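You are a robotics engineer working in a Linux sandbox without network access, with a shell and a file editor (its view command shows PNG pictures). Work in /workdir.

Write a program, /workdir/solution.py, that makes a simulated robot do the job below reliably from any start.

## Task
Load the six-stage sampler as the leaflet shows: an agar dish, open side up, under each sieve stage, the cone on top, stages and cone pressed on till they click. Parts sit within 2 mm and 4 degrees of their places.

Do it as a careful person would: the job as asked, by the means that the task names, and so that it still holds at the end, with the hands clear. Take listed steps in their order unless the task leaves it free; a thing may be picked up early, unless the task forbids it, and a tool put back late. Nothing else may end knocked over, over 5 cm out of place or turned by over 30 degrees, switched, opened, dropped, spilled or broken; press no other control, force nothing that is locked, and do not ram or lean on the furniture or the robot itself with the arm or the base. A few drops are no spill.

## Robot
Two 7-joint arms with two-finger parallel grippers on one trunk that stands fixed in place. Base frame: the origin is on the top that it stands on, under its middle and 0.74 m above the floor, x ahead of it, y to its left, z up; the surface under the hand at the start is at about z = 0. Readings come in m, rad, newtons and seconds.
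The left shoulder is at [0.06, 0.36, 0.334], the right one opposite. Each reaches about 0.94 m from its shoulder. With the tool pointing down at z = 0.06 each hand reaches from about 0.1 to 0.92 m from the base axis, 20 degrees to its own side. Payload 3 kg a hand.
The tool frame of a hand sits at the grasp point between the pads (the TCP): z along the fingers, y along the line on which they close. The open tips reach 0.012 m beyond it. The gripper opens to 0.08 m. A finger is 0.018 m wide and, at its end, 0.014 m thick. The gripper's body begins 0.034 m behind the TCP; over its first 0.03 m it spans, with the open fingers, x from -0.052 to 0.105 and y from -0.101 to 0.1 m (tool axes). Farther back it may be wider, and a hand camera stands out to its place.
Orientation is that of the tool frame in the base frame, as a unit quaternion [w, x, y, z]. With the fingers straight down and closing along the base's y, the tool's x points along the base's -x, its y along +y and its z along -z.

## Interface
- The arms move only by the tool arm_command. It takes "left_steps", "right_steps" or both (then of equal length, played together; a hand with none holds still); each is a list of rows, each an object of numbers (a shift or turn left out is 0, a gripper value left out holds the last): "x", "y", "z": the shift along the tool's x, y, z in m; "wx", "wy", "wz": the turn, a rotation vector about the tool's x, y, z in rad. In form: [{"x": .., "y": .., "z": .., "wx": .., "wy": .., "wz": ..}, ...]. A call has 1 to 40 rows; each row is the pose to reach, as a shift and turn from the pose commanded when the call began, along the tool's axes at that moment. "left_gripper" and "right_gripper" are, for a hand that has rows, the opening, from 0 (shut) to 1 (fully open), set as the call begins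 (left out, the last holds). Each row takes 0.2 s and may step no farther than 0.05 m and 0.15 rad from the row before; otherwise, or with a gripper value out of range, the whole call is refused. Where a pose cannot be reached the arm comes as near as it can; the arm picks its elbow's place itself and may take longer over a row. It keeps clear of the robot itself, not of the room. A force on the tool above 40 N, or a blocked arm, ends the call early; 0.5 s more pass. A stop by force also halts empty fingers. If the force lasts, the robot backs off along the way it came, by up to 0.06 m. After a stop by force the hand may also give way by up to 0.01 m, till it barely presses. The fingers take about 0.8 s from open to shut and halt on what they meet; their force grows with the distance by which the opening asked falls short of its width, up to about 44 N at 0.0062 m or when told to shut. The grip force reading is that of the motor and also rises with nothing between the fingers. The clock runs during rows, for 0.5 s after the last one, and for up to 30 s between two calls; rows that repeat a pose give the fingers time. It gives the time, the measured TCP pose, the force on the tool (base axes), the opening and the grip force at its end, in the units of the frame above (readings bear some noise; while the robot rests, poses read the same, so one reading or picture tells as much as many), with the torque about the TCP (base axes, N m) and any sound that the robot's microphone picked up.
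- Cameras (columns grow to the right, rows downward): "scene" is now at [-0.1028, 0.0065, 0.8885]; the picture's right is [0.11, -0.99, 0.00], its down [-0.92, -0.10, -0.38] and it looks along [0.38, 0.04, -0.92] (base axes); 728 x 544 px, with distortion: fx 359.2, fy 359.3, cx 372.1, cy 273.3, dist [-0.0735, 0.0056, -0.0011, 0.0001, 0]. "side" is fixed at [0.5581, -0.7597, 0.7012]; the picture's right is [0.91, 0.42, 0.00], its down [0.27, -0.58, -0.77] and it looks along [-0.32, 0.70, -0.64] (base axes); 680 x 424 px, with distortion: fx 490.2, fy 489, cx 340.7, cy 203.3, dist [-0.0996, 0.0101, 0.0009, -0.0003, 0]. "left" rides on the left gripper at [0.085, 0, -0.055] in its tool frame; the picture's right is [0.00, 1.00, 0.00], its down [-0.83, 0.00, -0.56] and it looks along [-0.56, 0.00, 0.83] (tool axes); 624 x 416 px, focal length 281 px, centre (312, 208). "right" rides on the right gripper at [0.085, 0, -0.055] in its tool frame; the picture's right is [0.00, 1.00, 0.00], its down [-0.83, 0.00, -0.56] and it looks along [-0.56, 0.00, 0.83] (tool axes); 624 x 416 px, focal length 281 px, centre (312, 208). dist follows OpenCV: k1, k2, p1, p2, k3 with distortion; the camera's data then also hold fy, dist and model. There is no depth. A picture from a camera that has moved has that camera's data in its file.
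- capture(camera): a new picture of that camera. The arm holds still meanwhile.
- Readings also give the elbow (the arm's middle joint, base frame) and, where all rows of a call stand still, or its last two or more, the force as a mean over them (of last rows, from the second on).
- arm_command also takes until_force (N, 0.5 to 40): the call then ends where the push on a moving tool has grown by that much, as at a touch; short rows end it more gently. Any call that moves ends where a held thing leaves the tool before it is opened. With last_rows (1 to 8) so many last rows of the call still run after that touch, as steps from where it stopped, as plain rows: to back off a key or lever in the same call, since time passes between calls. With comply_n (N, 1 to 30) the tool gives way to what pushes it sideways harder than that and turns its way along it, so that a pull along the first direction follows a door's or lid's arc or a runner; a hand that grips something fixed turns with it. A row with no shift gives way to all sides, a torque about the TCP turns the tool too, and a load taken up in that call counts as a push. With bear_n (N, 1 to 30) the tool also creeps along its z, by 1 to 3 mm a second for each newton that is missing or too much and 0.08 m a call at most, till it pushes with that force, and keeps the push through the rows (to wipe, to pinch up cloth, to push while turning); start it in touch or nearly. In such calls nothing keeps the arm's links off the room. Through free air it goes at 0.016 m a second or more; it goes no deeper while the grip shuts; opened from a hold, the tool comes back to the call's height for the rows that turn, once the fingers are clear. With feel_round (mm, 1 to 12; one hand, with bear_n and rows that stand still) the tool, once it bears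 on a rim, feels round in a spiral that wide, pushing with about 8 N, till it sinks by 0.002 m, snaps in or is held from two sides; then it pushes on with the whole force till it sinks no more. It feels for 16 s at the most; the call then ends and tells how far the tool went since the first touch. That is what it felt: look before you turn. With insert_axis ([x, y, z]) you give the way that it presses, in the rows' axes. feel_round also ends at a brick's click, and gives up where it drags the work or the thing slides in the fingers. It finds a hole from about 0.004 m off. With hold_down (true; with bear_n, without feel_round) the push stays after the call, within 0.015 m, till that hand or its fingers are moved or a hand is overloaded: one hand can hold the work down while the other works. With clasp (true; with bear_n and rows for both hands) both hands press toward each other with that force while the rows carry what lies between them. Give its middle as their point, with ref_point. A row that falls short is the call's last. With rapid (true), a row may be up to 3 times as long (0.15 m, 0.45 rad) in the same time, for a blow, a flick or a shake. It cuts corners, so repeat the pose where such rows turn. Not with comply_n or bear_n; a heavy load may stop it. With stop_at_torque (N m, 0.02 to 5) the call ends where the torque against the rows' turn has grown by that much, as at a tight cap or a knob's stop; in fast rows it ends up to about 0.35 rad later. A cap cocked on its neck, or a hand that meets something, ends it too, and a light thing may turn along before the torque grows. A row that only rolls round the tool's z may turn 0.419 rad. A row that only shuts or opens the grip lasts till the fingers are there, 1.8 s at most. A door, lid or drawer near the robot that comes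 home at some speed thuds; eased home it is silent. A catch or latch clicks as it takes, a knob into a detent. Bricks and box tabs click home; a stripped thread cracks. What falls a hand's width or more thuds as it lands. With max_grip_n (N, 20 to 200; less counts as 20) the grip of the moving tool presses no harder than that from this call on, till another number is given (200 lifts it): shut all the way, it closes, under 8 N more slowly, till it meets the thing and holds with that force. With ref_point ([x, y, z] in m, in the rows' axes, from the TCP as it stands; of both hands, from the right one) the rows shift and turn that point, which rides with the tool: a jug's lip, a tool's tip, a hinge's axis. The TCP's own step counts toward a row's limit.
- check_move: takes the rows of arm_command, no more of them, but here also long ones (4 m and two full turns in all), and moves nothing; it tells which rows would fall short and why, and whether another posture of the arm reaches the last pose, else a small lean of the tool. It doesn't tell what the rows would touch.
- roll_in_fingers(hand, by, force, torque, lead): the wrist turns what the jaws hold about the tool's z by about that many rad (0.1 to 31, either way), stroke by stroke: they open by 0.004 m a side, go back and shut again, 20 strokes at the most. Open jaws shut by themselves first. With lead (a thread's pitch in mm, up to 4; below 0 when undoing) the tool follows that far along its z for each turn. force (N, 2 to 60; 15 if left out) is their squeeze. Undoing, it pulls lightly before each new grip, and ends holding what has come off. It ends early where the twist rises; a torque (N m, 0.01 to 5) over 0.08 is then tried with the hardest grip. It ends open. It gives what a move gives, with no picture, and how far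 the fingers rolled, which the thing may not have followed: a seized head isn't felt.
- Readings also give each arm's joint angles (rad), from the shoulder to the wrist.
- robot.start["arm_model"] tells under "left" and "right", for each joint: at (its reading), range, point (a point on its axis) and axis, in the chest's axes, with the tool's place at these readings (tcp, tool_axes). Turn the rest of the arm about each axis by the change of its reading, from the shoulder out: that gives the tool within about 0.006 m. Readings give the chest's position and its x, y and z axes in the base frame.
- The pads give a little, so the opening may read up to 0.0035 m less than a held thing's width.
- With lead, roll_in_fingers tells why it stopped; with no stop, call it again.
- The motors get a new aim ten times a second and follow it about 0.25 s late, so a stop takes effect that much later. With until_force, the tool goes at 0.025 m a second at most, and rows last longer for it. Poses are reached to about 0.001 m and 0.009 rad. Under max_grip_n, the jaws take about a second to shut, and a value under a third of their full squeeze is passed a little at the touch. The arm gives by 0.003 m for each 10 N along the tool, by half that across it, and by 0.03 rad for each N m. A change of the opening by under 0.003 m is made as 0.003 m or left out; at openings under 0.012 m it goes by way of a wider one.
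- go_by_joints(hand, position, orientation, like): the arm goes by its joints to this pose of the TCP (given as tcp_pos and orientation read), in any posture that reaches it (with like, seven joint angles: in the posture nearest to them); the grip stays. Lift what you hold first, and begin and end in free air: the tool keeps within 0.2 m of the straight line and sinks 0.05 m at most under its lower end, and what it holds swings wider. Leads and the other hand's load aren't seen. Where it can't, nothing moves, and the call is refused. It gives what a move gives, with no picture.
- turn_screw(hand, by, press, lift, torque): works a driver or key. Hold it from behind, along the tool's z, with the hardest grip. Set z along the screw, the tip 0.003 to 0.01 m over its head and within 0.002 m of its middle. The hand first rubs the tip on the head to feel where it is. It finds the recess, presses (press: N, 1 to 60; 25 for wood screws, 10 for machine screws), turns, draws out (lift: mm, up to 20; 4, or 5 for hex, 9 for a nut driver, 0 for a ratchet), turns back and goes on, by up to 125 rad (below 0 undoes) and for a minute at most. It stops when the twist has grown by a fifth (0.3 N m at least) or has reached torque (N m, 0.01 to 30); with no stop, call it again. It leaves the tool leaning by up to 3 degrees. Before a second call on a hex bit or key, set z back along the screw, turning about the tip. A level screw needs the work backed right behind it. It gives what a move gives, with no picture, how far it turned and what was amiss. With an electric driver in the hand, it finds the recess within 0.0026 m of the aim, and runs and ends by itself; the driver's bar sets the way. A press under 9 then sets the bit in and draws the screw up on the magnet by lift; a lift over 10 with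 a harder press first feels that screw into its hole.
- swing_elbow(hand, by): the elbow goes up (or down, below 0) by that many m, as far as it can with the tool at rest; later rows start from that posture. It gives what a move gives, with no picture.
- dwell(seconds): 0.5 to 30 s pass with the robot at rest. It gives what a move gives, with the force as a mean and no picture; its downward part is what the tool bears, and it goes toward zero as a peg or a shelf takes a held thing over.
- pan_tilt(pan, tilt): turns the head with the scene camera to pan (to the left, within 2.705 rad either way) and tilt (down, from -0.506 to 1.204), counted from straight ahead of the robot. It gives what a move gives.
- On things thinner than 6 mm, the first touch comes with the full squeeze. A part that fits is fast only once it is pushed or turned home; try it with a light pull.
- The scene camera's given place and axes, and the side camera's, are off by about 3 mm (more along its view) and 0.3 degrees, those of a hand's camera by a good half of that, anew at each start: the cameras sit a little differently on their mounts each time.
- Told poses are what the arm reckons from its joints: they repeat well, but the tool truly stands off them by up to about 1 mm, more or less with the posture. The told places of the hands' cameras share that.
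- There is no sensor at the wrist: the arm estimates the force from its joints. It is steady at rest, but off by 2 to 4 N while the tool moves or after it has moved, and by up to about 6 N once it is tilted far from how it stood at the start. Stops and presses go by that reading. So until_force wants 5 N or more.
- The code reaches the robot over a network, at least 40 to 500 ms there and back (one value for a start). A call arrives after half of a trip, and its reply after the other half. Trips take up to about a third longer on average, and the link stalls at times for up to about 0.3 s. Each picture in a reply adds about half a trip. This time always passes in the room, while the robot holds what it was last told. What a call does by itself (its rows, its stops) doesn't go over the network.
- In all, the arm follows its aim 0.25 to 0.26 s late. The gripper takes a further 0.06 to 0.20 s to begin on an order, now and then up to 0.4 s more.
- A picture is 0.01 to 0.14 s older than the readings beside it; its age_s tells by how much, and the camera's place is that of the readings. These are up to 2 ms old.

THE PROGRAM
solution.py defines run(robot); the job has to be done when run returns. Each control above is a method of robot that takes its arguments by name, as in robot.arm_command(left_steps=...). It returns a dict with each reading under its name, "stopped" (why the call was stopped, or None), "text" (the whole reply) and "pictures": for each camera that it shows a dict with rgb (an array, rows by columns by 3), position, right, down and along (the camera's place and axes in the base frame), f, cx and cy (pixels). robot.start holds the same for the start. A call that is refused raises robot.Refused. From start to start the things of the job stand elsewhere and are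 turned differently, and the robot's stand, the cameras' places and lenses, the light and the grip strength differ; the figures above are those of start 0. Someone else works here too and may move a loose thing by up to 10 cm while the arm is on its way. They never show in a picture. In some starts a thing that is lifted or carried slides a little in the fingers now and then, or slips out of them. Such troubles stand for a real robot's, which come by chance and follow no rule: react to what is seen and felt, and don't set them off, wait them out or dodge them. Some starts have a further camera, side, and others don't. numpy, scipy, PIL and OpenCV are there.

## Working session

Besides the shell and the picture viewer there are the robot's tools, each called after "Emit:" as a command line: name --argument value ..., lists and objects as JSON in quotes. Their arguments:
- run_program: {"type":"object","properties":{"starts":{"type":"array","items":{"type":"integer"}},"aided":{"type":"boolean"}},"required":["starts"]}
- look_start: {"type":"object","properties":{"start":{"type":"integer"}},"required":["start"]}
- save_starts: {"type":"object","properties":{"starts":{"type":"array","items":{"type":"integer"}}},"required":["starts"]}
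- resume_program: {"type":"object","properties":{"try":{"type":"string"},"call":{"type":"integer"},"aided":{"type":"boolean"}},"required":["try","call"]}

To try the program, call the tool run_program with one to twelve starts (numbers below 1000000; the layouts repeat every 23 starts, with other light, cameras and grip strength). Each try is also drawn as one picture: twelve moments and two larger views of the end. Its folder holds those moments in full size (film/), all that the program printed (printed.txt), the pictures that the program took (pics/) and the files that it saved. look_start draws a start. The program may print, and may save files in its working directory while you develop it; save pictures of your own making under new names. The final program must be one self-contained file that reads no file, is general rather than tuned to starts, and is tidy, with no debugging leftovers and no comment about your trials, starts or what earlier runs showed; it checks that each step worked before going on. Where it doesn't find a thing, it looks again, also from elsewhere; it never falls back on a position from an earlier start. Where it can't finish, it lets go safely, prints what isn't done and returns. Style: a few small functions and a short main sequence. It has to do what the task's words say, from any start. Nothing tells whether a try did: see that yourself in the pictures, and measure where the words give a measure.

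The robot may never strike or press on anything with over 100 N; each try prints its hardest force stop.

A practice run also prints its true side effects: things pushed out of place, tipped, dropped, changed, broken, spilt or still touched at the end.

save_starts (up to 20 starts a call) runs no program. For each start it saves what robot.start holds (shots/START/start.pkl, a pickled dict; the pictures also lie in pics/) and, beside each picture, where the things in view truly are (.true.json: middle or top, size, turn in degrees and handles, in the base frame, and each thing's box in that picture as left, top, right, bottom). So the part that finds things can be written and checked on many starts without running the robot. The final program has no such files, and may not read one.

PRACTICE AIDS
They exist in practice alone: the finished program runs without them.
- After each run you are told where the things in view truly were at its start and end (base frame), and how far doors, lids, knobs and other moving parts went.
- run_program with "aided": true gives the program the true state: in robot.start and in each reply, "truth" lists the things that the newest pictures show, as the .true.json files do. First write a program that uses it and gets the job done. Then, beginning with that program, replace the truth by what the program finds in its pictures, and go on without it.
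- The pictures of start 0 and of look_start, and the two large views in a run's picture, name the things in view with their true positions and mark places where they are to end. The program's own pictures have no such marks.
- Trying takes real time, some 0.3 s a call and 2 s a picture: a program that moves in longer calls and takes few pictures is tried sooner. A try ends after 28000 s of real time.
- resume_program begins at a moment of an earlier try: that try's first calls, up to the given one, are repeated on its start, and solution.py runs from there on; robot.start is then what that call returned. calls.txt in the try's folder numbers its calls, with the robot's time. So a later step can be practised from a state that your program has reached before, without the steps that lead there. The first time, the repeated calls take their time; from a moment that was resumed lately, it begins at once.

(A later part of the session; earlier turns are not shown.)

```bash
cd /workdir && cat sol.py
```

```text
"""Load the six-stage air sampler: an agar dish and a sieve stage in turn, then the inlet cone.

A pose of a hand is [x, y, z, yaw, lean]. At lean 0 the fingers point straight down; with more, the wrist
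tips toward the yaw's direction and the camera rises. The fingers always close along a level line.
A part's place is its foot, the middle of its underside.
"""
from collections import namedtuple

import cv2
import numpy as np
from scipy.spatial import cKDTree
from scipy.spatial.transform import Rotation

UP = np.array([0.0, 0.0, 1.0])
STAGES = ("black", "purple", "blue", "green", "yellow", "red")  # numbers 6 to 1 of the leaflet
ORDER = [name for colour in STAGES for name in ("dish", colour)] + ["cone"]
BASE_SEAT, PITCH, TRAY_FLOOR = 0.034, 0.024, 0.004
HOVER = 0.06

# grip: width between the fingers, tip: their lowest point over the foot, squeeze in N.
# edges: circles as (radius, height, the side on which a camera sees them).
Shape = namedtuple("Shape", "radius height grip tip squeeze edges")
NEAR, FAR, ALL = 1, -1, 0
DISH = Shape(0.02, 0.014, 0.04, 0.0068, 20, [(0.0195, 0, NEAR), (0.0178, 0.007, FAR), (0.018, 0.014, NEAR), (0.02, 0.014, FAR)])
STAGE = Shape(0.0275, 0.03, 0.055, 0.005, 200, [(0.0275, 0, NEAR), (0.021, 0.024, FAR), (0.021, 0.03, NEAR), (0.024, 0.03, FAR)])
CONE = Shape(0.0275, 0.052, 0.024, 0.034, 200, [(0.0098, 0.052, ALL), (0.0275, 0.01, NEAR), (0.0275, 0, NEAR)])
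SHAPES = {"dish": DISH, "cone": CONE, **dict.fromkeys(STAGES, STAGE)}
BASE_HOLE = [(0.0048, 0, ALL)]

# How a part looks from above: rings as (colour, height, inner radius, outer radius).
RINGS = {"dish": [("agar", 0.008, 0, 0.016), ("ground", 0.008, 0.024, 0.028)],
         "cone": [("dark", 0.05, 0, 0.006), ("light", 0.05, 0.013, 0.018), ("grey", 0.016, 0.012, 0.024), ("ground", 0.016, 0.036, 0.044)],
         **{colour: [("pale", 0.026, 0, 0.015), (colour, 0.026, 0.022, 0.027)] for colour in STAGES}}

CELL = 0.002
GRID = np.mgrid[-0.1:0.86:CELL, -0.66:0.8:CELL, 0:1][..., 0].transpose(1, 2, 0)

SIDE = {"left": 1, "right": -1}
SHOULDER = {hand: np.array([0.06, 0.36 * side, 0.334]) for hand, side in SIDE.items()}
LOOKOUTS = {"left": np.array([[0.39, 0.46, 0.44, 0, 0.6], [0.55, 0.34, 0.42, 0, 0.6], [0.25, 0.6, 0.42, 1.2, 0.5]]),
            "right": np.array([[0.4, -0.28, 0.44, 0, 0.6], [0.58, -0.12, 0.42, 0, 0.6], [0.3, -0.06, 0.42, 1.2, 0.6]])}
LEANS = (0, 0.15, 0.3, 0.45, 0.6, 0.72, 0.82, 0.92)

Part = namedtuple("Part", "name foot")
Hold = namedtuple("Hold", "lean ahead height")  # the hand's lean, and its place as seen from the held part's foot


class Setback(Exception):
    """A step did not work out."""


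def unit(v):
    return v / (np.linalg.norm(v, axis=-1, keepdims=True) + 1e-12)


def heading(angle):
    return np.stack([np.cos(angle), np.sin(angle), 0 * angle], -1)


CIRCLE = heading(np.linspace(0, 2 * np.pi, 60, endpoint=False))


# ---------------------------------------------------------------- pictures

def colour_masks(rgb):
    """Sort the pixels by colour, with the blue bench top as the white balance."""
    r, g, b = rgb.reshape(-1, 3).T
    bench = (b > 1.3 * r) & (b < 2.3 * r) & (g > 1.05 * r) & (g > 40)
    gain = np.array([0.44, 0.52, 0.68]) / np.median(rgb.reshape(-1, 3)[bench], 0) if bench.any() else 1 / 255
    h, s, v = cv2.split(cv2.cvtColor(cv2.GaussianBlur(np.float32(rgb * gain), (0, 0), 0.6), cv2.COLOR_RGB2HSV))

    def hue(middle, width, saturation):
        return (abs((h - middle + 180) % 360 - 180) < width) & (s > saturation)

    masks = dict(bench=hue(220, 18, 0.22) & (s < 0.55) & (v > 0.25), grey=s < 0.25, pale=(s < 0.3) & (v > 0.45),
                 dark=np.clip((0.42 - v) / 0.16, 0, 1), light=v > 0.33, black=(v < 0.38) & (s * v < 0.13), purple=hue(268, 25, 0.3),
                 blue=hue(222, 18, 0.5), green=hue(140, 35, 0.3), yellow=hue(48, 22, 0.3), red=hue(356, 18, 0.35))
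    masks["agar"] = np.maximum(hue(50, 25, 0.14), 0.8 * (masks["grey"] & (v > 0.85)))  # white where it mirrors a lamp
    masks["ground"] = np.maximum(masks["bench"], 0.85 * (masks["grey"] & (v > 0.22) & (v < 0.65)))
    return {name: np.float32(mask) for name, mask in masks.items()}


class View:
    """A picture and its camera, the latter moved by shift."""

    def __init__(self, picture, shift=0.0):
        self.picture = picture
        self.eye = np.array(picture["position"]) + shift
        self.axes = np.array([picture["right"], picture["down"], picture["along"]])
        rgb = np.float32(picture["rgb"]) + 1
        self.tones = np.sqrt(cv2.GaussianBlur(rgb, (0, 0), 0.8))
        self.masks = colour_masks(rgb)
        self.planes = {}

    def project(self, points):
        lens, local = self.picture, (points - self.eye) @ self.axes.T
        x, y = np.moveaxis(local[..., :2] / np.maximum(local[..., 2:], 0.01), -1, 0)
        if "dist" in lens:
            k1, k2, p1, p2, k3 = lens["dist"]
            r = np.minimum(x * x + y * y, 3)
            gain = 1 + r * (k1 + r * (k2 + r * k3)) + 2 * p1 * y + 2 * p2 * x
            x, y = x * gain + p2 * r, y * gain + p1 * r
        return np.float32(np.stack([lens["cx"] + lens["f"] * x, lens["cy"] + lens.get("fy", lens["f"]) * y], -1))

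    def plan(self, colour, height):
        """Where on the level plane at that height the picture has that colour."""
        if height not in self.planes:
            self.planes[height] = self.project(GRID + height * UP)
        return cv2.remap(self.masks[colour], self.planes[height], None, cv2.INTER_LINEAR)

    def share(self, colour, height, inner, outer):
        """For each place on the bench, how much of a ring round it has that colour."""
        radius = np.hypot(*np.mgrid[-25:26, -25:26]) * CELL
        ring = np.float32((radius >= inner) & (radius <= outer))
        return cv2.filter2D(self.plan(colour, height), -1, ring / ring.sum(), borderType=cv2.BORDER_CONSTANT)

    def spots(self, name):
        """Places that look like that part standing upright, each with its score."""
        score = cv2.GaussianBlur(np.prod([self.share(*ring) for ring in RINGS[name]], 0), (0, 0), 1.0)
        peaks = (score == cv2.dilate(score, np.ones((15, 15)))) & (score > (0.36 if name == "cone" else 0.52))
        return zip(score[peaks], GRID[peaks])

    def contrast(self, pixels, across):
        sides = [cv2.remap(self.tones, pixels + step, None, cv2.INTER_LINEAR, borderMode=cv2.BORDER_REPLICATE)
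                 for step in (across, -across)]
        return np.sqrt(np.linalg.norm(sides[0] - sides[1], axis=-1)).mean(-1)


def outline(view, edges, foot):
    """Points on the edges in sight, from the foot, and the way across each edge in the picture."""
    facing = CIRCLE @ (view.eye - foot)
    points = np.vstack([radius * CIRCLE[side * (facing - radius) >= 0] + height * UP for radius, height, side in edges])
    along = view.project(foot + points + 0.02 * np.cross(UP, points)) - view.project(foot + points)
    return points, np.float32(unit(along[:, ::-1] * [1, -1]))


def fit(view, edges, foot, freedom):
    """Move the edges onto those in the picture; each row of freedom is a largest [shift, turn] to try.

    Gives the foot's place, the turn and the contrast there.
    """
    points, across = outline(view, edges, foot)

    def score(tries):
        moves = tries @ freedom
        turned = points @ Rotation.from_rotvec(-moves[:, 3:]).as_matrix()
        return view.contrast(view.project(foot + moves[:, None, :3] + turned), across)

    random = np.random.default_rng(0)
    tries = random.uniform(-1, 1, (3000, len(freedom))) * random.random((3000, 1)) ** 0.5
    for spread in 0.05 * 0.75 ** np.arange(12):
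        best = tries[np.argsort(-score(tries))[:20]]
        a, b, c = best[random.integers(20, size=(3, 200))]
        tries = np.vstack([best, a + (b - c) * random.choice([0, 0.5], (200, 1)) + random.normal(0, spread, a.shape)])
    move = best[0] @ freedom
    return foot + move[:3], move[3:], score(best[:1])[0]


def centre(view, edges, foot, within):
    """The exact place of an upright thing whose height is known."""
    return fit(view, edges, foot, within * np.eye(6)[:2])[0]


# ---------------------------------------------------------------- the bench

def block(x0, x1, y0, y1, top):
    """Points that fill a box standing on the bench."""
    sides = [np.linspace(a, b, int((b - a) / 0.009) + 2) for a, b in ((x0, x1), (y0, y1))]
    return np.stack(np.meshgrid(*sides, np.arange(top, 0, -0.02)), -1).reshape(-1, 3)


def column(foot, radius, height):
    return np.vstack([foot + radius * CIRCLE[::2] + z * UP for z in np.arange(height, 0, -0.015)])


def sampler_model():
    """Base plate and hose, round the sampler's axis."""
    hose = np.array([[0.03, 0, 0.027], [0.06, 0, 0.027], [0.1, -0.009, 0.022], [0.14, -0.022, 0.017], [0.175, -0.04, 0.014],
                     [0.2, -0.063, 0.014], [0.24, -0.132, 0.014], [0.275, -0.211, 0.02], [0.293, -0.29, 0.038]])
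    line = np.linspace(hose[:-1], hose[1:], 10, endpoint=False).reshape(-1, 3)
    return [block(-0.05, 0.05, -0.05, 0.05, 0.012), *(block(x - 0.005, x + 0.005, y - 0.005, y + 0.005, top) for x, y, top in line)]


SAMPLER = sampler_model()
PUMP = [block(0.236, 0.356, -0.458, -0.292, 0.086)]
TRAY = [block(-0.095, 0.095, -0.135, 0.135, TRAY_FLOOR), *(block(x, x, -0.135, 0.135, 0.009) for x in (-0.095, 0.095)),
        *(block(-0.095, 0.095, y, y, 0.009) for y in (-0.135, 0.135))]
LEAFLET = [block(0, 0.193, -0.21, 0.21, 0.008) @ np.array([[1, 0, 1.38], [0, 1, 0], [0, 0, 1]])]
BODY = [block(-0.11, 0.076, -0.028, 0.028, 0.012) + 0.1 * UP, column(0 * UP, 0.047, 0.09),
        column(0.1 * UP, 0.035, 0.7) @ np.array([[1, 0, 0], [0, 1, 0], [-0.17, 0, 1]]) + [0.015, 0, 0],
        *(column(shoulder * [1, 1, 0], 0.078, 0.2) for shoulder in SHOULDER.values())]


def cells(points):
    """Points on the bench as OpenCV's pixels of a plan."""
    return np.int32(np.round((points - GRID[0, 0]) / CELL))[:, [1, 0]]


def footprint(pieces, shape=GRID.shape[:2]):
    plan = np.zeros(shape, np.float32)
    for piece in pieces:
        cv2.fillConvexPoly(plan, cv2.convexHull(cells(piece)), 1)
    return plan


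def match(bare, model, taken=(), attached=()):
    """Lay a model where its outline fits the bare bench best, away from taken pieces; gives its origin and pieces."""
    free = cv2.erode(1 - footprint(taken), np.ones((75, 75)))
    reach, band = int(np.linalg.norm(np.vstack(model), axis=1).max() / CELL) + 5, np.ones((7, 7))
    results = []
    for angle in np.radians(np.arange(-35, 36)):
        turn = Rotation.from_rotvec(angle * UP)
        stamp = footprint([turn.apply(piece) + GRID[reach, reach] for piece in model], (2 * reach + 1,) * 2)
        rim = cv2.dilate(stamp, band) + 0.8 * cv2.erode(stamp, band) - 2 * stamp
        score = free * cv2.filter2D(bare, -1, rim, borderType=cv2.BORDER_CONSTANT)
        results.append((score.max(), GRID.reshape(-1, 3)[score.argmax()], turn))
    _, origin, turn = max(results, key=lambda result: result[0])
    return origin, [origin + turn.apply(piece) for piece in (*attached, *model)]


class Bench:
    """What stands where, as the views show it when so many parts are loaded."""

    def __init__(self, views, loaded, sampler=None):
        plans = [view.plan("bench", 0.006) for view in views]
        self.bare = np.max(plans, 0)
        bare = np.float32(np.average(plans, 0, [view.eye[2] ** -2 for view in views]))
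        self.sampler = sampler or match(bare, SAMPLER, attached=PUMP)
        self.axis, self.seat_height = self.sampler[0], BASE_SEAT + PITCH * (loaded // 2)
        self.tower = column(self.axis, STAGE.radius, self.seat_height + DISH.height)
        leaflet = match(bare, LEAFLET)[1]
        tray = match(bare, TRAY, taken=[*leaflet, *BODY])[1]
        self.fixtures = np.vstack([*BODY, *self.sampler[1], *tray, *leaflet])
        self.tray = footprint(tray)
        top = cv2.morphologyEx(np.maximum(self.bare, self.tray), cv2.MORPH_CLOSE, np.ones((45, 45)))
        self.top = cv2.erode(top * (1 - footprint([*leaflet, *self.sampler[1][:2]])), np.ones((7, 7))) > 0.5
        self.parts = self.find_parts(views, ORDER[loaded:])

    def plausible(self, view, foot):
        """On the bench, clear of the mast, not seen through in any view, and not in line with the tower."""
        j, i = cells(foot[None])[0]
        sight = foot + np.linspace(0, self.tower[0, 2] / view.eye[2], 20)[:, None] * (view.eye - foot)
        return (self.top[i, j] and self.bare[i - 6:i + 7, j - 6:j + 7].mean() < 0.95 and np.linalg.norm(foot) > 0.07
                and foot[0] < self.axis[0] + 0.42 and np.linalg.norm((sight - self.axis)[:, :2], axis=1).min() > 0.03)

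    def find_parts(self, views, wanted):
        seen = [(score - 0.2 * np.linalg.norm(foot - view.eye), name, foot, view) for name in sorted(set(wanted))
                for view in views for score, foot in view.spots(name) if self.plausible(view, foot)]
        parts = []
        for _, name, foot, view in sorted(seen, key=lambda sighting: -sighting[0]):
            if name in wanted and all(np.linalg.norm(foot - part.foot) > 0.036 for part in parts):
                j, i = cells(foot[None])[0]
                parts.append(Part(name, centre(view, SHAPES[name].edges, foot + TRAY_FLOOR * self.tray[i, j] * UP, 0.004)))
                wanted.remove(name)
        return parts

    def obstacles(self, without=(), tower=True):
        parts = [column(part.foot, SHAPES[part.name].radius, SHAPES[part.name].height)
                 for part in self.parts if not any(part is other for other in without)]
        return cKDTree(np.vstack([self.fixtures, *parts, *([self.tower] if tower else [])]))


# ---------------------------------------------------------------- planning

def tool_axes(poses):
    return Rotation.from_euler("ZY", poses[..., 3:] + [0, np.pi]).as_matrix()


def lifted(pose, by):
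    return pose + np.multiply.outer(by, [0, 0, 1, 0, 0])


def bearing(hand, point):
    return np.arctan2(point[1] - SHOULDER[hand][1], point[0] - SHOULDER[hand][0])


def holding(foot, yaw, hold):
    """The pose in which a held part stands at foot."""
    return np.r_[foot + hold.ahead * heading(yaw) + hold.height * UP, yaw, hold.lean]


def fresh_hold(shape, lean):
    """As low as the finger tips may go, and high enough for the leaning hand to clear the bench."""
    s, c = np.sin(lean), np.cos(lean)
    return Hold(lean, 0.003 * s, max(shape.tip + 0.012 * c + 0.009 * s, 0.004 + 0.054 * s - 0.034 * c))


def arm_balls(hand, poses):
    """Balls round the arm with its elbow up, and whether that posture reaches each pose."""
    z = tool_axes(poses)[..., 2]
    flange = poses[:, :3] - 0.207 * z
    forearm = (flange - SHOULDER[hand]) * [1, 1, 0]
    for _ in range(6):
        out = unit(np.cross(z, np.cross(forearm, z)))
        span = flange - 0.088 * out - SHOULDER[hand]
        length, across = np.linalg.norm(span, axis=1, keepdims=True), unit(np.cross(UP, span))
        dip = np.arccos(np.minimum((0.393 ** 2 + length ** 2 - 0.327 ** 2) / (2 * 0.393 * length), 1)) + 0.212
        forearm = unit(span * np.cos(dip) + np.cross(across, span) * np.sin(dip))
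    wrist, hinge = SHOULDER[hand] + span, np.cross(out, z)
    reached = ((length[:, 0] > 0.222) & (length[:, 0] < 0.7) & (np.sum(forearm * out, 1) > 0.15)
               & (np.sum(hinge * across, 1) > 0.2))
    bulge = wrist - SIDE[hand] * 0.075 * hinge
    balls = [(flange + k * z, 0.056) for k in (-0.04, 0, 0.04, 0.08)] + [(bulge - k * forearm, 0.062) for k in (0, 0.06, 0.12)]
    return balls + [(wrist - k * forearm, 0.068) for k in (0, 0.2, 0.26, 0.32)], reached


def hand_boxes(opening):
    """Body, bracket, camera and fingers as [lowest corner, highest corner] in the tool's frame."""
    y = opening / 2
    finger = np.array([[[-0.009, y, 0.003], [0.009, y + 0.016, 0.012]], [[-0.01, y, -0.01], [0.01, y + 0.021, 0.003]],
                       [[-0.011, y, -0.034], [0.011, y + 0.028, -0.01]]])
    body = [[[-0.035, -0.105, -0.11], [0.035, 0.105, -0.031]], [[-0.057, -0.028, -0.092], [0, 0.028, -0.032]],
            [[0, -0.022, -0.09], [0.112, 0.022, -0.035]]]
    return np.vstack([body, finger, np.sort(finger * [1, -1, 1], 1)])


def clearance(hand, poses, opening, obstacles, load=0.0):
    """The least gap to the obstacles of arm, hand and a load of that radius; below 0 if a pose is out of reach."""
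    balls, reached = arm_balls(hand, poses)
    if not reached.all():
        return -1.0
    gap = min(0.02, *(obstacles.query(middle)[0].min() - radius for middle, radius in balls + [(poses[:, :3], load)]))
    low, high = hand_boxes(opening).transpose(1, 0, 2)
    for pose, tool in zip(poses, tool_axes(poses)):
        near = obstacles.data[obstacles.query_ball_point(pose[:3] - 0.06 * tool[:, 2], 0.135)]
        local = ((near - pose[:3]) @ tool)[:, None]
        gap = np.linalg.norm(local - np.clip(local, low, high), axis=-1).min(initial=gap)
        if gap <= 0:
            break
    return gap


def stations(hand, foot, hold, opening, obstacles):
    """The poses in which the hand can come straight down to a part at foot, cheapest first, as (cost, pose)."""
    found = []
    for twist in SIDE[hand] * np.arange(-2.85, 1.9, 0.15):
        pose = holding(foot, bearing(hand, foot) + twist, hold)
        gap = clearance(hand, lifted(pose, np.linspace(0, HOVER, 3)), opening, obstacles)
        if gap > 0.001:
            found.append((0.2 * abs(twist) + 0.012 / min(gap, 0.012) - 1, pose))
    return sorted(found, key=lambda station: station[0])


def sweep(hand, *poses):
    """Steps from pose to pose, swinging round the shoulder."""
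    polar = np.array([[bearing(hand, p), np.linalg.norm((p[:3] - SHOULDER[hand])[:2]), *p[2:]] for p in poses])
    steps = []
    for a, b in zip(polar, polar[1:]):
        way, turn = np.linalg.norm((b - a)[:3] * [max(a[1], b[1]), 1, 1]), np.linalg.norm((b - a)[3:])
        steps.extend(np.linspace(a, b, int(np.ceil(max(way / 0.035, turn / 0.12))) + 1)[1:])
    steps = np.array(steps or polar[-1:])
    return np.c_[SHOULDER[hand][:2] + steps[:, 1:2] * heading(steps[:, 0])[:, :2], steps[:, 2:]]


def route(hand, start, goal, opening, obstacles, load=0.0):
    """Steps from start to goal, no higher than it takes to pass well clear; None if there is no way."""
    def over(pose, level):
        outward = max(0, 0.22 - np.linalg.norm((pose[:3] - SHOULDER[hand])[:2])) * heading(bearing(hand, pose))
        return pose if pose[2] >= level else np.r_[pose[:2] + outward[:2], level, pose[3:]]

    ways = [sweep(hand, start, over(start, level), over(goal, level), goal) for level in (0, 0.12, 0.18, 0.25, 0.32, 0.42)]
    gaps = [clearance(hand, way, opening, obstacles, load) for way in ways]
    return next((way for way, gap in zip(ways, gaps) if gap > max(0.0005, 0.9 * max(gaps))), None)


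# ---------------------------------------------------------------- the arms

class Arm:
    """One arm with its gripper and camera."""

    def __init__(self, robot, hand):
        self.robot, self.hand, self.reply = robot, hand, robot.start
        self.mount = np.zeros(3)  # how far the camera sits from its told place, in the tool's frame
        self.axis = None  # where this arm finds the sampler's axis

    def reads(self, name):
        return np.array(self.reply[f"{self.hand}_{name}"])

    @property
    def tool(self):
        return Rotation.from_quat(np.roll(self.reads("orientation"), -1)).as_matrix()

    @property
    def pose(self):
        place, tool = self.reads("tcp_pos"), self.tool
        twist = np.arctan2(-tool[0, 1], tool[1, 1]) - bearing(self.hand, place)
        return np.r_[place, bearing(self.hand, place) + (twist + np.pi) % (2 * np.pi) - np.pi, np.arctan2(tool[2, 0], -tool[2, 2])]

    def rows(self, poses):
        shifts = (poses[:, :3] - self.reads("tcp_pos")) @ self.tool
        return np.c_[shifts, Rotation.from_matrix(self.tool.T @ tool_axes(poses)).as_rotvec()]

    def steps(self, rows):
        return {f"{self.hand}_steps": [dict(zip(("x", "y", "z", "wx", "wy", "wz"), map(float, row))) for row in rows]}

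    def command(self, rows, **options):
        self.reply = self.robot.arm_command(**self.steps(rows), **options)

    def can_follow(self, poses):
        some = poses[np.unique(np.linspace(0, len(poses) - 1, 38).round().astype(int).tolist() + [poses[:, 2].argmin()])]
        return "fall short" not in self.robot.check_move(**self.steps(self.rows(some)))["text"]

    def follow(self, poses, **options):
        for first in range(0, len(poses), 24):
            self.command(self.rows(poses[first:first + 24]), **options)
            if self.reply["stopped"]:
                raise Setback(f"the {self.hand} arm was stopped: {self.reply['stopped']}")
        if np.linalg.norm((self.pose - poses[-1])[:3]) > 0.012:
            raise Setback(f"the {self.hand} arm fell short")

    def move(self, pose, **options):
        self.follow(sweep(self.hand, self.pose, pose), **options)

    def lower(self, pose):
        """Go down to the pose or to the first touch; gives the height that is left."""
        self.command(self.rows(np.linspace(self.pose, pose, 8)[1:]), until_force=7)
        return self.pose[2] - pose[2]

    def settle(self, pose):
        """Move there, and work off what the arm misses it by."""
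        for _ in range(4):
            if np.linalg.norm((self.pose - pose) * [1, 1, 0.4, 0, 0.03]) > 0.0004:
                self.move(pose)

    def travel(self, goal, obstacles, load=0.0):
        way = route(self.hand, self.pose, goal, self.reads("opening"), obstacles, load)
        if way is None:
            raise Setback(f"the {self.hand} arm has no clear way")
        self.follow(way)

    def grip(self, opening, **options):
        self.command(np.zeros((1, 3)), **{f"{self.hand}_gripper": min(1.0, opening / 0.08)}, **options)

    def look(self):
        return View(self.robot.capture(camera=self.hand)["pictures"][self.hand], self.tool @ self.mount)


# ---------------------------------------------------------------- the job

def look_round(robot, arms, lookouts=1):
    """Views from the head and from so many high places of each hand; the hands end at the first of these."""
    views = []
    for k in reversed(range(lookouts)):
        for arm in arms:
            if np.linalg.norm(arm.pose - LOOKOUTS[arm.hand][k]) > 0.05:
                arm.move(LOOKOUTS[arm.hand][k], **{f"{arm.hand}_gripper": 1.0})
        views += [arm.look() for arm in arms]
    return views + [View(robot.capture(camera="scene")["pictures"]["scene"])]


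def calibrate(arm, bench):
    """Sight the base's hole from several sides: the lines of sight meet only if the camera's place is right."""
    hole, obstacles, poses = bench.axis + BASE_SEAT * UP, bench.obstacles(), []
    for lean, height in ((0, 0.05), (0.3, 0.1), (0.6, 0.05)):
        around = sorted((pose for _, pose in stations(arm.hand, hole, Hold(lean, 0, height), 0.08, obstacles)
                         if abs(pose[3] - bearing(arm.hand, hole)) < 1.7), key=lambda pose: pose[3], reverse=lean == 0.3)
        poses += around[:1] + around[-1:]
    left, right = [0.05 * np.eye(5)[:3]], [np.zeros(3)]
    for pose in poses:
        arm.travel(pose, obstacles)
        view = arm.look()
        hole = centre(view, BASE_HOLE, hole, 0.012)
        across = np.eye(3) - np.outer(unit(hole - view.eye), unit(hole - view.eye))
        left.append(across @ np.c_[-arm.tool, np.eye(3)[:, :2]])
        right.append(across @ (view.eye - BASE_SEAT * UP))
    left, right = np.vstack(left), np.hstack(right)
    solution = np.linalg.lstsq(left, right, rcond=None)[0]
    if len(poses) < 2 or abs(left @ solution - right).max() > 0.0015:
        raise Setback("the views of the sampler's base disagree")
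    arm.mount, arm.axis = solution[:3], np.r_[solution[3:], 0]
    arm.travel(LOOKOUTS[arm.hand][0], obstacles)


def plan_grasp(arms, bench, part, seat, without=()):
    """An arm and a pose in which it can take the part and bring it to the seat, or None."""
    shape, options = SHAPES[part.name], []
    opening = shape.grip + 0.01
    obstacles, at_seat = bench.obstacles([part, *without]), bench.obstacles([part, *without], tower=seat[2] < BASE_SEAT)
    for lean in LEANS:
        for arm in arms:
            hold = fresh_hold(shape, lean)
            takes = stations(arm.hand, part.foot, hold, opening, obstacles)
            for put_cost, put in stations(arm.hand, seat, hold, opening, at_seat)[:1] if takes else []:
                stretch = 3 * max(0, np.linalg.norm((part.foot - SHOULDER[arm.hand])[:2]) - 0.5)
                options += [(cost + put_cost + lean + stretch, arm, take, put) for cost, take in takes[:6]]
    for _, arm, take, put in sorted(options, key=lambda option: option[0]):
        there = route(arm.hand, arm.pose, lifted(take, HOVER), opening, obstacles)
        onward = route(arm.hand, lifted(take, HOVER), lifted(put, HOVER), opening, obstacles, shape.height + 0.01)
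        if there is not None and onward is not None and arm.can_follow(np.vstack([there, take, onward, put])):
            return arm, take
    return None


def pick(arm, bench, part, pose):
    """Look at the part from close by, take it and lift it; gives how it is held."""
    shape = SHAPES[part.name]
    arm.grip(shape.grip + 0.01)
    arm.travel(lifted(pose, HOVER), bench.obstacles([part]))
    view = arm.look()
    if not any(np.linalg.norm((foot - part.foot)[:2]) < 0.014 for _, foot in view.spots(part.name)):
        raise Setback("it is not where it was seen")
    hold = fresh_hold(shape, pose[4])
    pose = holding(centre(view, shape.edges, part.foot, 0.014), pose[3], hold)
    arm.move(lifted(pose, 0.002), until_force=8)
    arm.settle(pose)
    arm.grip(0, max_grip_n=shape.squeeze)
    if abs(arm.reads("opening") - shape.grip) > 0.005:
        raise Setback("the fingers did not close on it")
    arm.move(lifted(pose, HOVER))
    return hold


def seen_hold(arm, shape, hold):
    """How the part sits in the fingers now."""
    if abs(arm.reads("opening") - shape.grip) > 0.005:
        raise Setback("it left the fingers")
    pose = arm.pose
    ahead, side = heading(pose[3]), heading(pose[3] + np.pi / 2)
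    foot = pose[:3] - hold.ahead * ahead - hold.height * UP
    freedom = np.array([[*0.006 * ahead, 0, 0, 0], [*0.006 * UP, 0, 0, 0], [0, 0, 0, *0.1 * side]])
    foot, turn, _ = fit(arm.look(), shape.edges, foot, freedom)
    hand = Rotation.from_rotvec(-turn).apply(pose[:3] - foot)
    return Hold(pose[4] - turn @ side, hand @ ahead, hand[2])


def press(arm):
    """Push straight down, harder and harder, till the part clicks."""
    give = arm.tool.T @ -UP * [0.00015, 0.00015, 0.0003]  # m for each newton
    idle = arm.reads("wrist_force")[2]
    for _ in range(14):
        arm.command(np.outer([2.5, 5], give))
        if "snap" in str(arm.reply.get("heard")):
            return
        if arm.reply["stopped"] or arm.reads("wrist_force")[2] - idle > 31:
            break
    raise Setback("it did not click")


def place(arm, bench, part, hold, seat):
    shape = SHAPES[part.name]
    options = stations(arm.hand, seat, hold, shape.grip + 0.01, bench.obstacles([part], tower=False))
    if not options:
        raise Setback("there is no room to put it down")
    pose = options[0][1]
    arm.travel(lifted(pose, HOVER), bench.obstacles([part]), shape.height + 0.01)
    seen_hold(arm, shape, hold)
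    arm.settle(lifted(pose, 0.018))
    if arm.lower(lifted(pose, 0.0 if shape is DISH else 0.004)) > 0.0025:
        raise Setback("it caught on the rim")
    if shape is not DISH:
        press(arm)
    arm.grip(shape.grip + 0.012)
    arm.move(lifted(pose, HOVER))
    fit(arm.look(), shape.edges, seat, 0.004 * np.eye(6)[:3])


def run(robot):
    arms = [Arm(robot, hand) for hand in SIDE]
    robot.pan_tilt(pan=0.15, tilt=1.15)
    for arm in arms:
        arm.move(np.r_[arm.pose[0] - 0.03, arm.pose[1], 0.45, arm.pose[3:]])
    bench = Bench(look_round(robot, arms), 0)
    for arm in arms:
        calibrate(arm, bench)
    for loaded, name in enumerate(ORDER):
        for attempt in range(3):
            bench = Bench(look_round(robot, arms), loaded, bench.sampler)
            parts = sorted((p for p in bench.parts if p.name == name), key=lambda p: np.linalg.norm(p.foot - bench.axis))
            plan = parts and plan_grasp(arms, bench, parts[0], bench.axis + bench.seat_height * UP)
            if not plan:
                print("no plan", name, parts)
                return
            arm, pose = plan
            try:
                place(arm, bench, parts[0], pick(arm, bench, parts[0], pose), arm.axis + bench.seat_height * UP)
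                arm.travel(LOOKOUTS[arm.hand][0], bench.obstacles(parts[:1]))
                break
            except Setback as why:
                print("SETBACK", why)
                arm.look()
                arm.grip(SHAPES[name].grip + 0.012)
                arm.move(lifted(arm.pose, 0.05))
                arm.look()
                arm.travel(LOOKOUTS[arm.hand][0], bench.obstacles(parts[:1]))
        else:
            return
```

```bash
cd /workdir && cat dbg.py showfits.py ed.py t.py off.py data.py; ls runs; ls runs/011_start11
```

```text
# ================= development only
import pickle as _pk
_LOG = []
np.set_printoptions(precision=2, suppress=True, linewidth=200)
_fit, _run = fit, run
_S = {}
def fit(view, edges, foot, freedom, *a, **k):
    r = _fit(view, edges, foot, freedom, *a, **k)
    import sys
    f = sys._getframe(1); who = f.f_code.co_name
    if who == 'centre': who = f.f_back.f_code.co_name
    if who not in ('find_parts',):
        t = view.picture.get('truth'); e = ''
        if t and who != 'calibrate':
            t = min(t, key=lambda t: np.linalg.norm(np.array(t['centre']) - r[0] - [0, 0, t['size'][2] / 2]) + 0.02 * (abs(t['size'][2] - max(x[1] for x in edges)) > 0.007))
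            e = f"true-fit {(np.array([*t['centre'][:2], t['foot_top_z'][0]]) - r[0]) * 1000} tilt {t['tilt']}"
        print(f"  fit {who} pic{view.picture.get('n')} d{(r[0] - foot) * 1000} turn {np.degrees(np.linalg.norm(r[1])):.1f} sc {r[2]:.2f} {e}")
        p = {k: v for k, v in view.picture.items() if k != 'rgb'}
        _LOG.append(dict(who=who, pic=p, png=cv2.imencode('.png', view.picture['rgb'])[1], eye=view.eye, edges=edges, foot=foot, freedom=freedom, out=r))
    return r
class _Spy:
    def __init__(s, r): s.r = r; s.n = 0
    def __getattr__(s, k):
        f = getattr(s.r, k)
        if k in ('start', 'Refused'): return f
        def g(**a):
            rep = f(**a); s.n += 1
            if k == 'capture':
                for p in rep['pictures'].values(): p['truth'] = rep.get('truth'); p['n'] = s.n
            if k == 'check_move' and 'short' in rep['text']: print('  check', rep['text'][:130])
            if k == 'arm_command':
                h = 'left' if 'left_steps' in a else 'right'; F = np.array(rep[h + '_wrist_force'])
                if rep['stopped'] or rep.get('heard') or np.linalg.norm(F) > 7 or a.get(h + '_gripper') == 0:
                    print(f"  c{s.n} t{rep['time_s']} {h} {np.array(rep[h + '_tcp_pos']) * 1000} F{F} o{rep[h + '_opening']} q3 {rep[h + '_joint angles'][2]}", rep['stopped'] or '', rep.get('heard') or '')
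            return rep
        return g
def _wrap(name, show):
    f = globals()[name]
    def g(*a, **k):
        try: r = f(*a, **k)
        except Setback as e: print('!!', name, e); raise
        t = show(a, r)
        if t: print(name, t)
        return r
    globals()[name] = g
_wrap('calibrate', lambda a, r: f"{a[0].hand} mount {a[0].mount * 1000} axis {a[0].axis * 1000}")
_wrap('plan_grasp', lambda a, r: f"{a[2].name} {a[2].foot * 1000} " + (f"{r[0].hand} twist {r[1][3] - bearing(r[0].hand, r[1]):.2f} lean {r[1][4]}" if r else 'NONE'))
def run(robot):
    try: _run(_Spy(robot))
    finally: _pk.dump(_LOG, open('fits.pkl', 'wb'))
import builtins as _b, io as _io
_OUT = _io.StringIO()
def print(*a): _b.print(*a, file=_OUT)
_run2 = run
def run(robot):
    try: _run2(robot)
    finally:
        t = _OUT.getvalue(); open('log.txt', 'w').write(t)
        _b.print('\n'.join(l[:150] for l in t.splitlines() if not l.startswith(('  ', 'plan_grasp', 'calibrate', '!!')))[-700:])
import sys, glob
from off import *
def entries(d):
    L=pickle.load(open(glob.glob(f'runs/{d}/fits.pkl')[0],'rb'))
    for e in L:
        e['pic']['rgb']=cv2.imdecode(e['png'],1)
    return L
def view(e):
    v=View(e['pic']); v.eye=e['eye']; return v
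def draw(v,edges,origin,rot=np.zeros(3),size=300,half=0.04,txt=''):
    mid=origin+np.mean([e[1] for e in edges])*UP
    c=v.project(mid); h=v.picture['f']*half/((mid-v.eye)@v.axes[2]); k=size/(2*h)
    M=np.array([[k,0,size/2-k*c[0]],[0,k,size/2-k*c[1]]]); im=cv2.warpAffine(v.picture['rgb'],M,(size,size),flags=cv2.INTER_CUBIC)
    P=outline(v,edges,origin)[0]
    for u in v.project(origin+Rotation.from_rotvec(rot).apply(P)): cv2.circle(im,tuple(np.round((M[:,:2]@u+M[:,2])*8).astype(int).tolist()),6,(255,0,0),-1,cv2.LINE_AA,3)
    cv2.putText(im,txt,(2,14),0,0.5,(0,255,0),1)
    return im
def show(L,cols=6,size=300):
    save(mont([draw(view(e),e['edges'],e['out'][0],e['out'][1],size,0.03 if max(x[1] for x in e['edges'])<0.02 else 0.04,f"{e['who']} {e['pic']['n']}") for e in L],cols))
if __name__=='__main__':
    L=entries(sys.argv[1]); n=[int(a) for a in sys.argv[2:]]
    show([e for e in L if (e['pic']['n'] in n if n else e['who']!='calibrate')])
def sub(*pairs, f='/workdir/sol.py'):
    s=open(f).read()
    for a,b in zip(pairs[::2],pairs[1::2]):
        assert s.count(a)==1,(s.count(a),a)
        s=s.replace(a,b)
    open(f,'w').write(s)
def between(a,b,new,f='/workdir/sol.py'):
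    s=open(f).read(); assert s.count(a)==1,(s.count(a),a); i=s.index(a); j=s.index(b,i+len(a)) if b else len(s)
    open(f,'w').write(s[:i]+new+s[j:])
from off import *
B=pickle.load(open('/tmp/benches.pkl','rb'))
class A:
    def __init__(s,h): s.hand=h; s.pose=LOOKOUTS[h][0]
    def can_follow(s,p): return True
arms=[A('left'),A('right')]
for s in range(23):
    b=B[s]; line=''; t0=time.time()
    for k,name in enumerate(ORDER):
        b.seat_height=BASE_SEAT+PITCH*(k//2); b.tower=column(b.axis,STAGE.radius,b.seat_height+DISH.height)
        p=min((p for p in b.parts if p.name==name),key=lambda p:np.linalg.norm(p.foot-b.axis))
        r=plan_grasp(arms,b,p,b.axis+b.seat_height*UP)
        if r:
            g=clearance(r[0].hand,r[1][None],SHAPES[name].grip+.01,b.obstacles([p]))
            line+=f' {r[0].hand[0]}{r[1][4]*10:.0f}'+(f'(g{g*1000:.0f})' if g<0.005 else '')
        else: line+=f' NONE[{name} {p.foot[:2]}]'
        b.parts=[q for q in b.parts if q is not p]
    print(s,line,round(time.time()-t0))
from data import survey, things, load, topview, mont, save, pickle
from sol import *
import sol, time
np.set_printoptions(precision=2,suppress=True,linewidth=200)
def truth(s):
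    return [({'dish':'dish','cone':'cone','tage':'stage'}[t['name'][-4:]],np.array([*t['centre'][:2],t['foot_top_z'][0]])) for t in things(s) if t['name'][-4:] in ('dish','cone','tage')]
if __name__=='__main__':
  B=pickle.load(open('bases.pkl','rb')); out={}
  for s in range(23):
    t0=time.time(); V=[View(p) for p in survey(s)]; b=Bench(V,0); T=truth(s); out[s]=b
    e=sorted((round(1000*min(np.linalg.norm(p.foot-c) for k,c in T if k==('stage' if p.name in STAGES else p.name))),p.name) for p in b.parts)
    tr=[np.array(t['centre'][:2]) for t in things(s) if t['name']=='dish tray']; lf=[np.array(t['centre'][:2]) for t in things(s) if t['name']=='leaflet']
    print(s,len(b.parts),e[6][0],e[-2:],'axis',((b.axis[:2]-B[s][:2])*1000).round(),'tray',[((GRID[b.tray>0].mean(0)[:2]-c)*1000).round() for c in tr],'leaf',((b.fixtures[-len(LEAFLET[0]):].mean(0)[:2]-lf[0])*1000).round(),round(time.time()-t0,1))
  pickle.dump(out,open('/tmp/benches.pkl','wb'))
import pickle, glob, json, numpy as np, cv2
from mont import mont, load
from geo import *
def survey(s):
    pics,_,_=pickle.load(open(glob.glob(f'/workdir/runs/00[78]_start{23+s%23}/survey.pkl')[0],'rb'))
    return [p for c,p,t in pics[:3]]
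def things(s):
    T={}
    L=[json.load(open(f))['things'] for f in glob.glob(f'/workdir/shots/{s%23}/pics/*.true.json')]
    L.sort(key=len,reverse=True)
    for l in L:
        for t in l: T.setdefault(tuple(t['centre']),t)
    return list(T.values())
def save(im,n='a'): cv2.imwrite(f'/workdir/v/{n}.png',np.ascontiguousarray(im[...,::-1]) if im.ndim==3 else im)
003_start3
004_start3
005_start0
006_start7
007_start23
007_start24
007_start25
007_start26
007_start27
007_start28
007_start29
007_start30
007_start31
007_start32
007_start33
007_start34
008_start35
008_start36
008_start37
008_start38
008_start39
008_start40
008_start41
008_start42
008_start43
008_start44
008_start45
009_start12
010_start9
011_start11
011_start15
011_start18
011_start2
011_start6
011_start9
calls.txt
film
film.png
fits.pkl
log.txt
pics
printed.txt
solution.py
```

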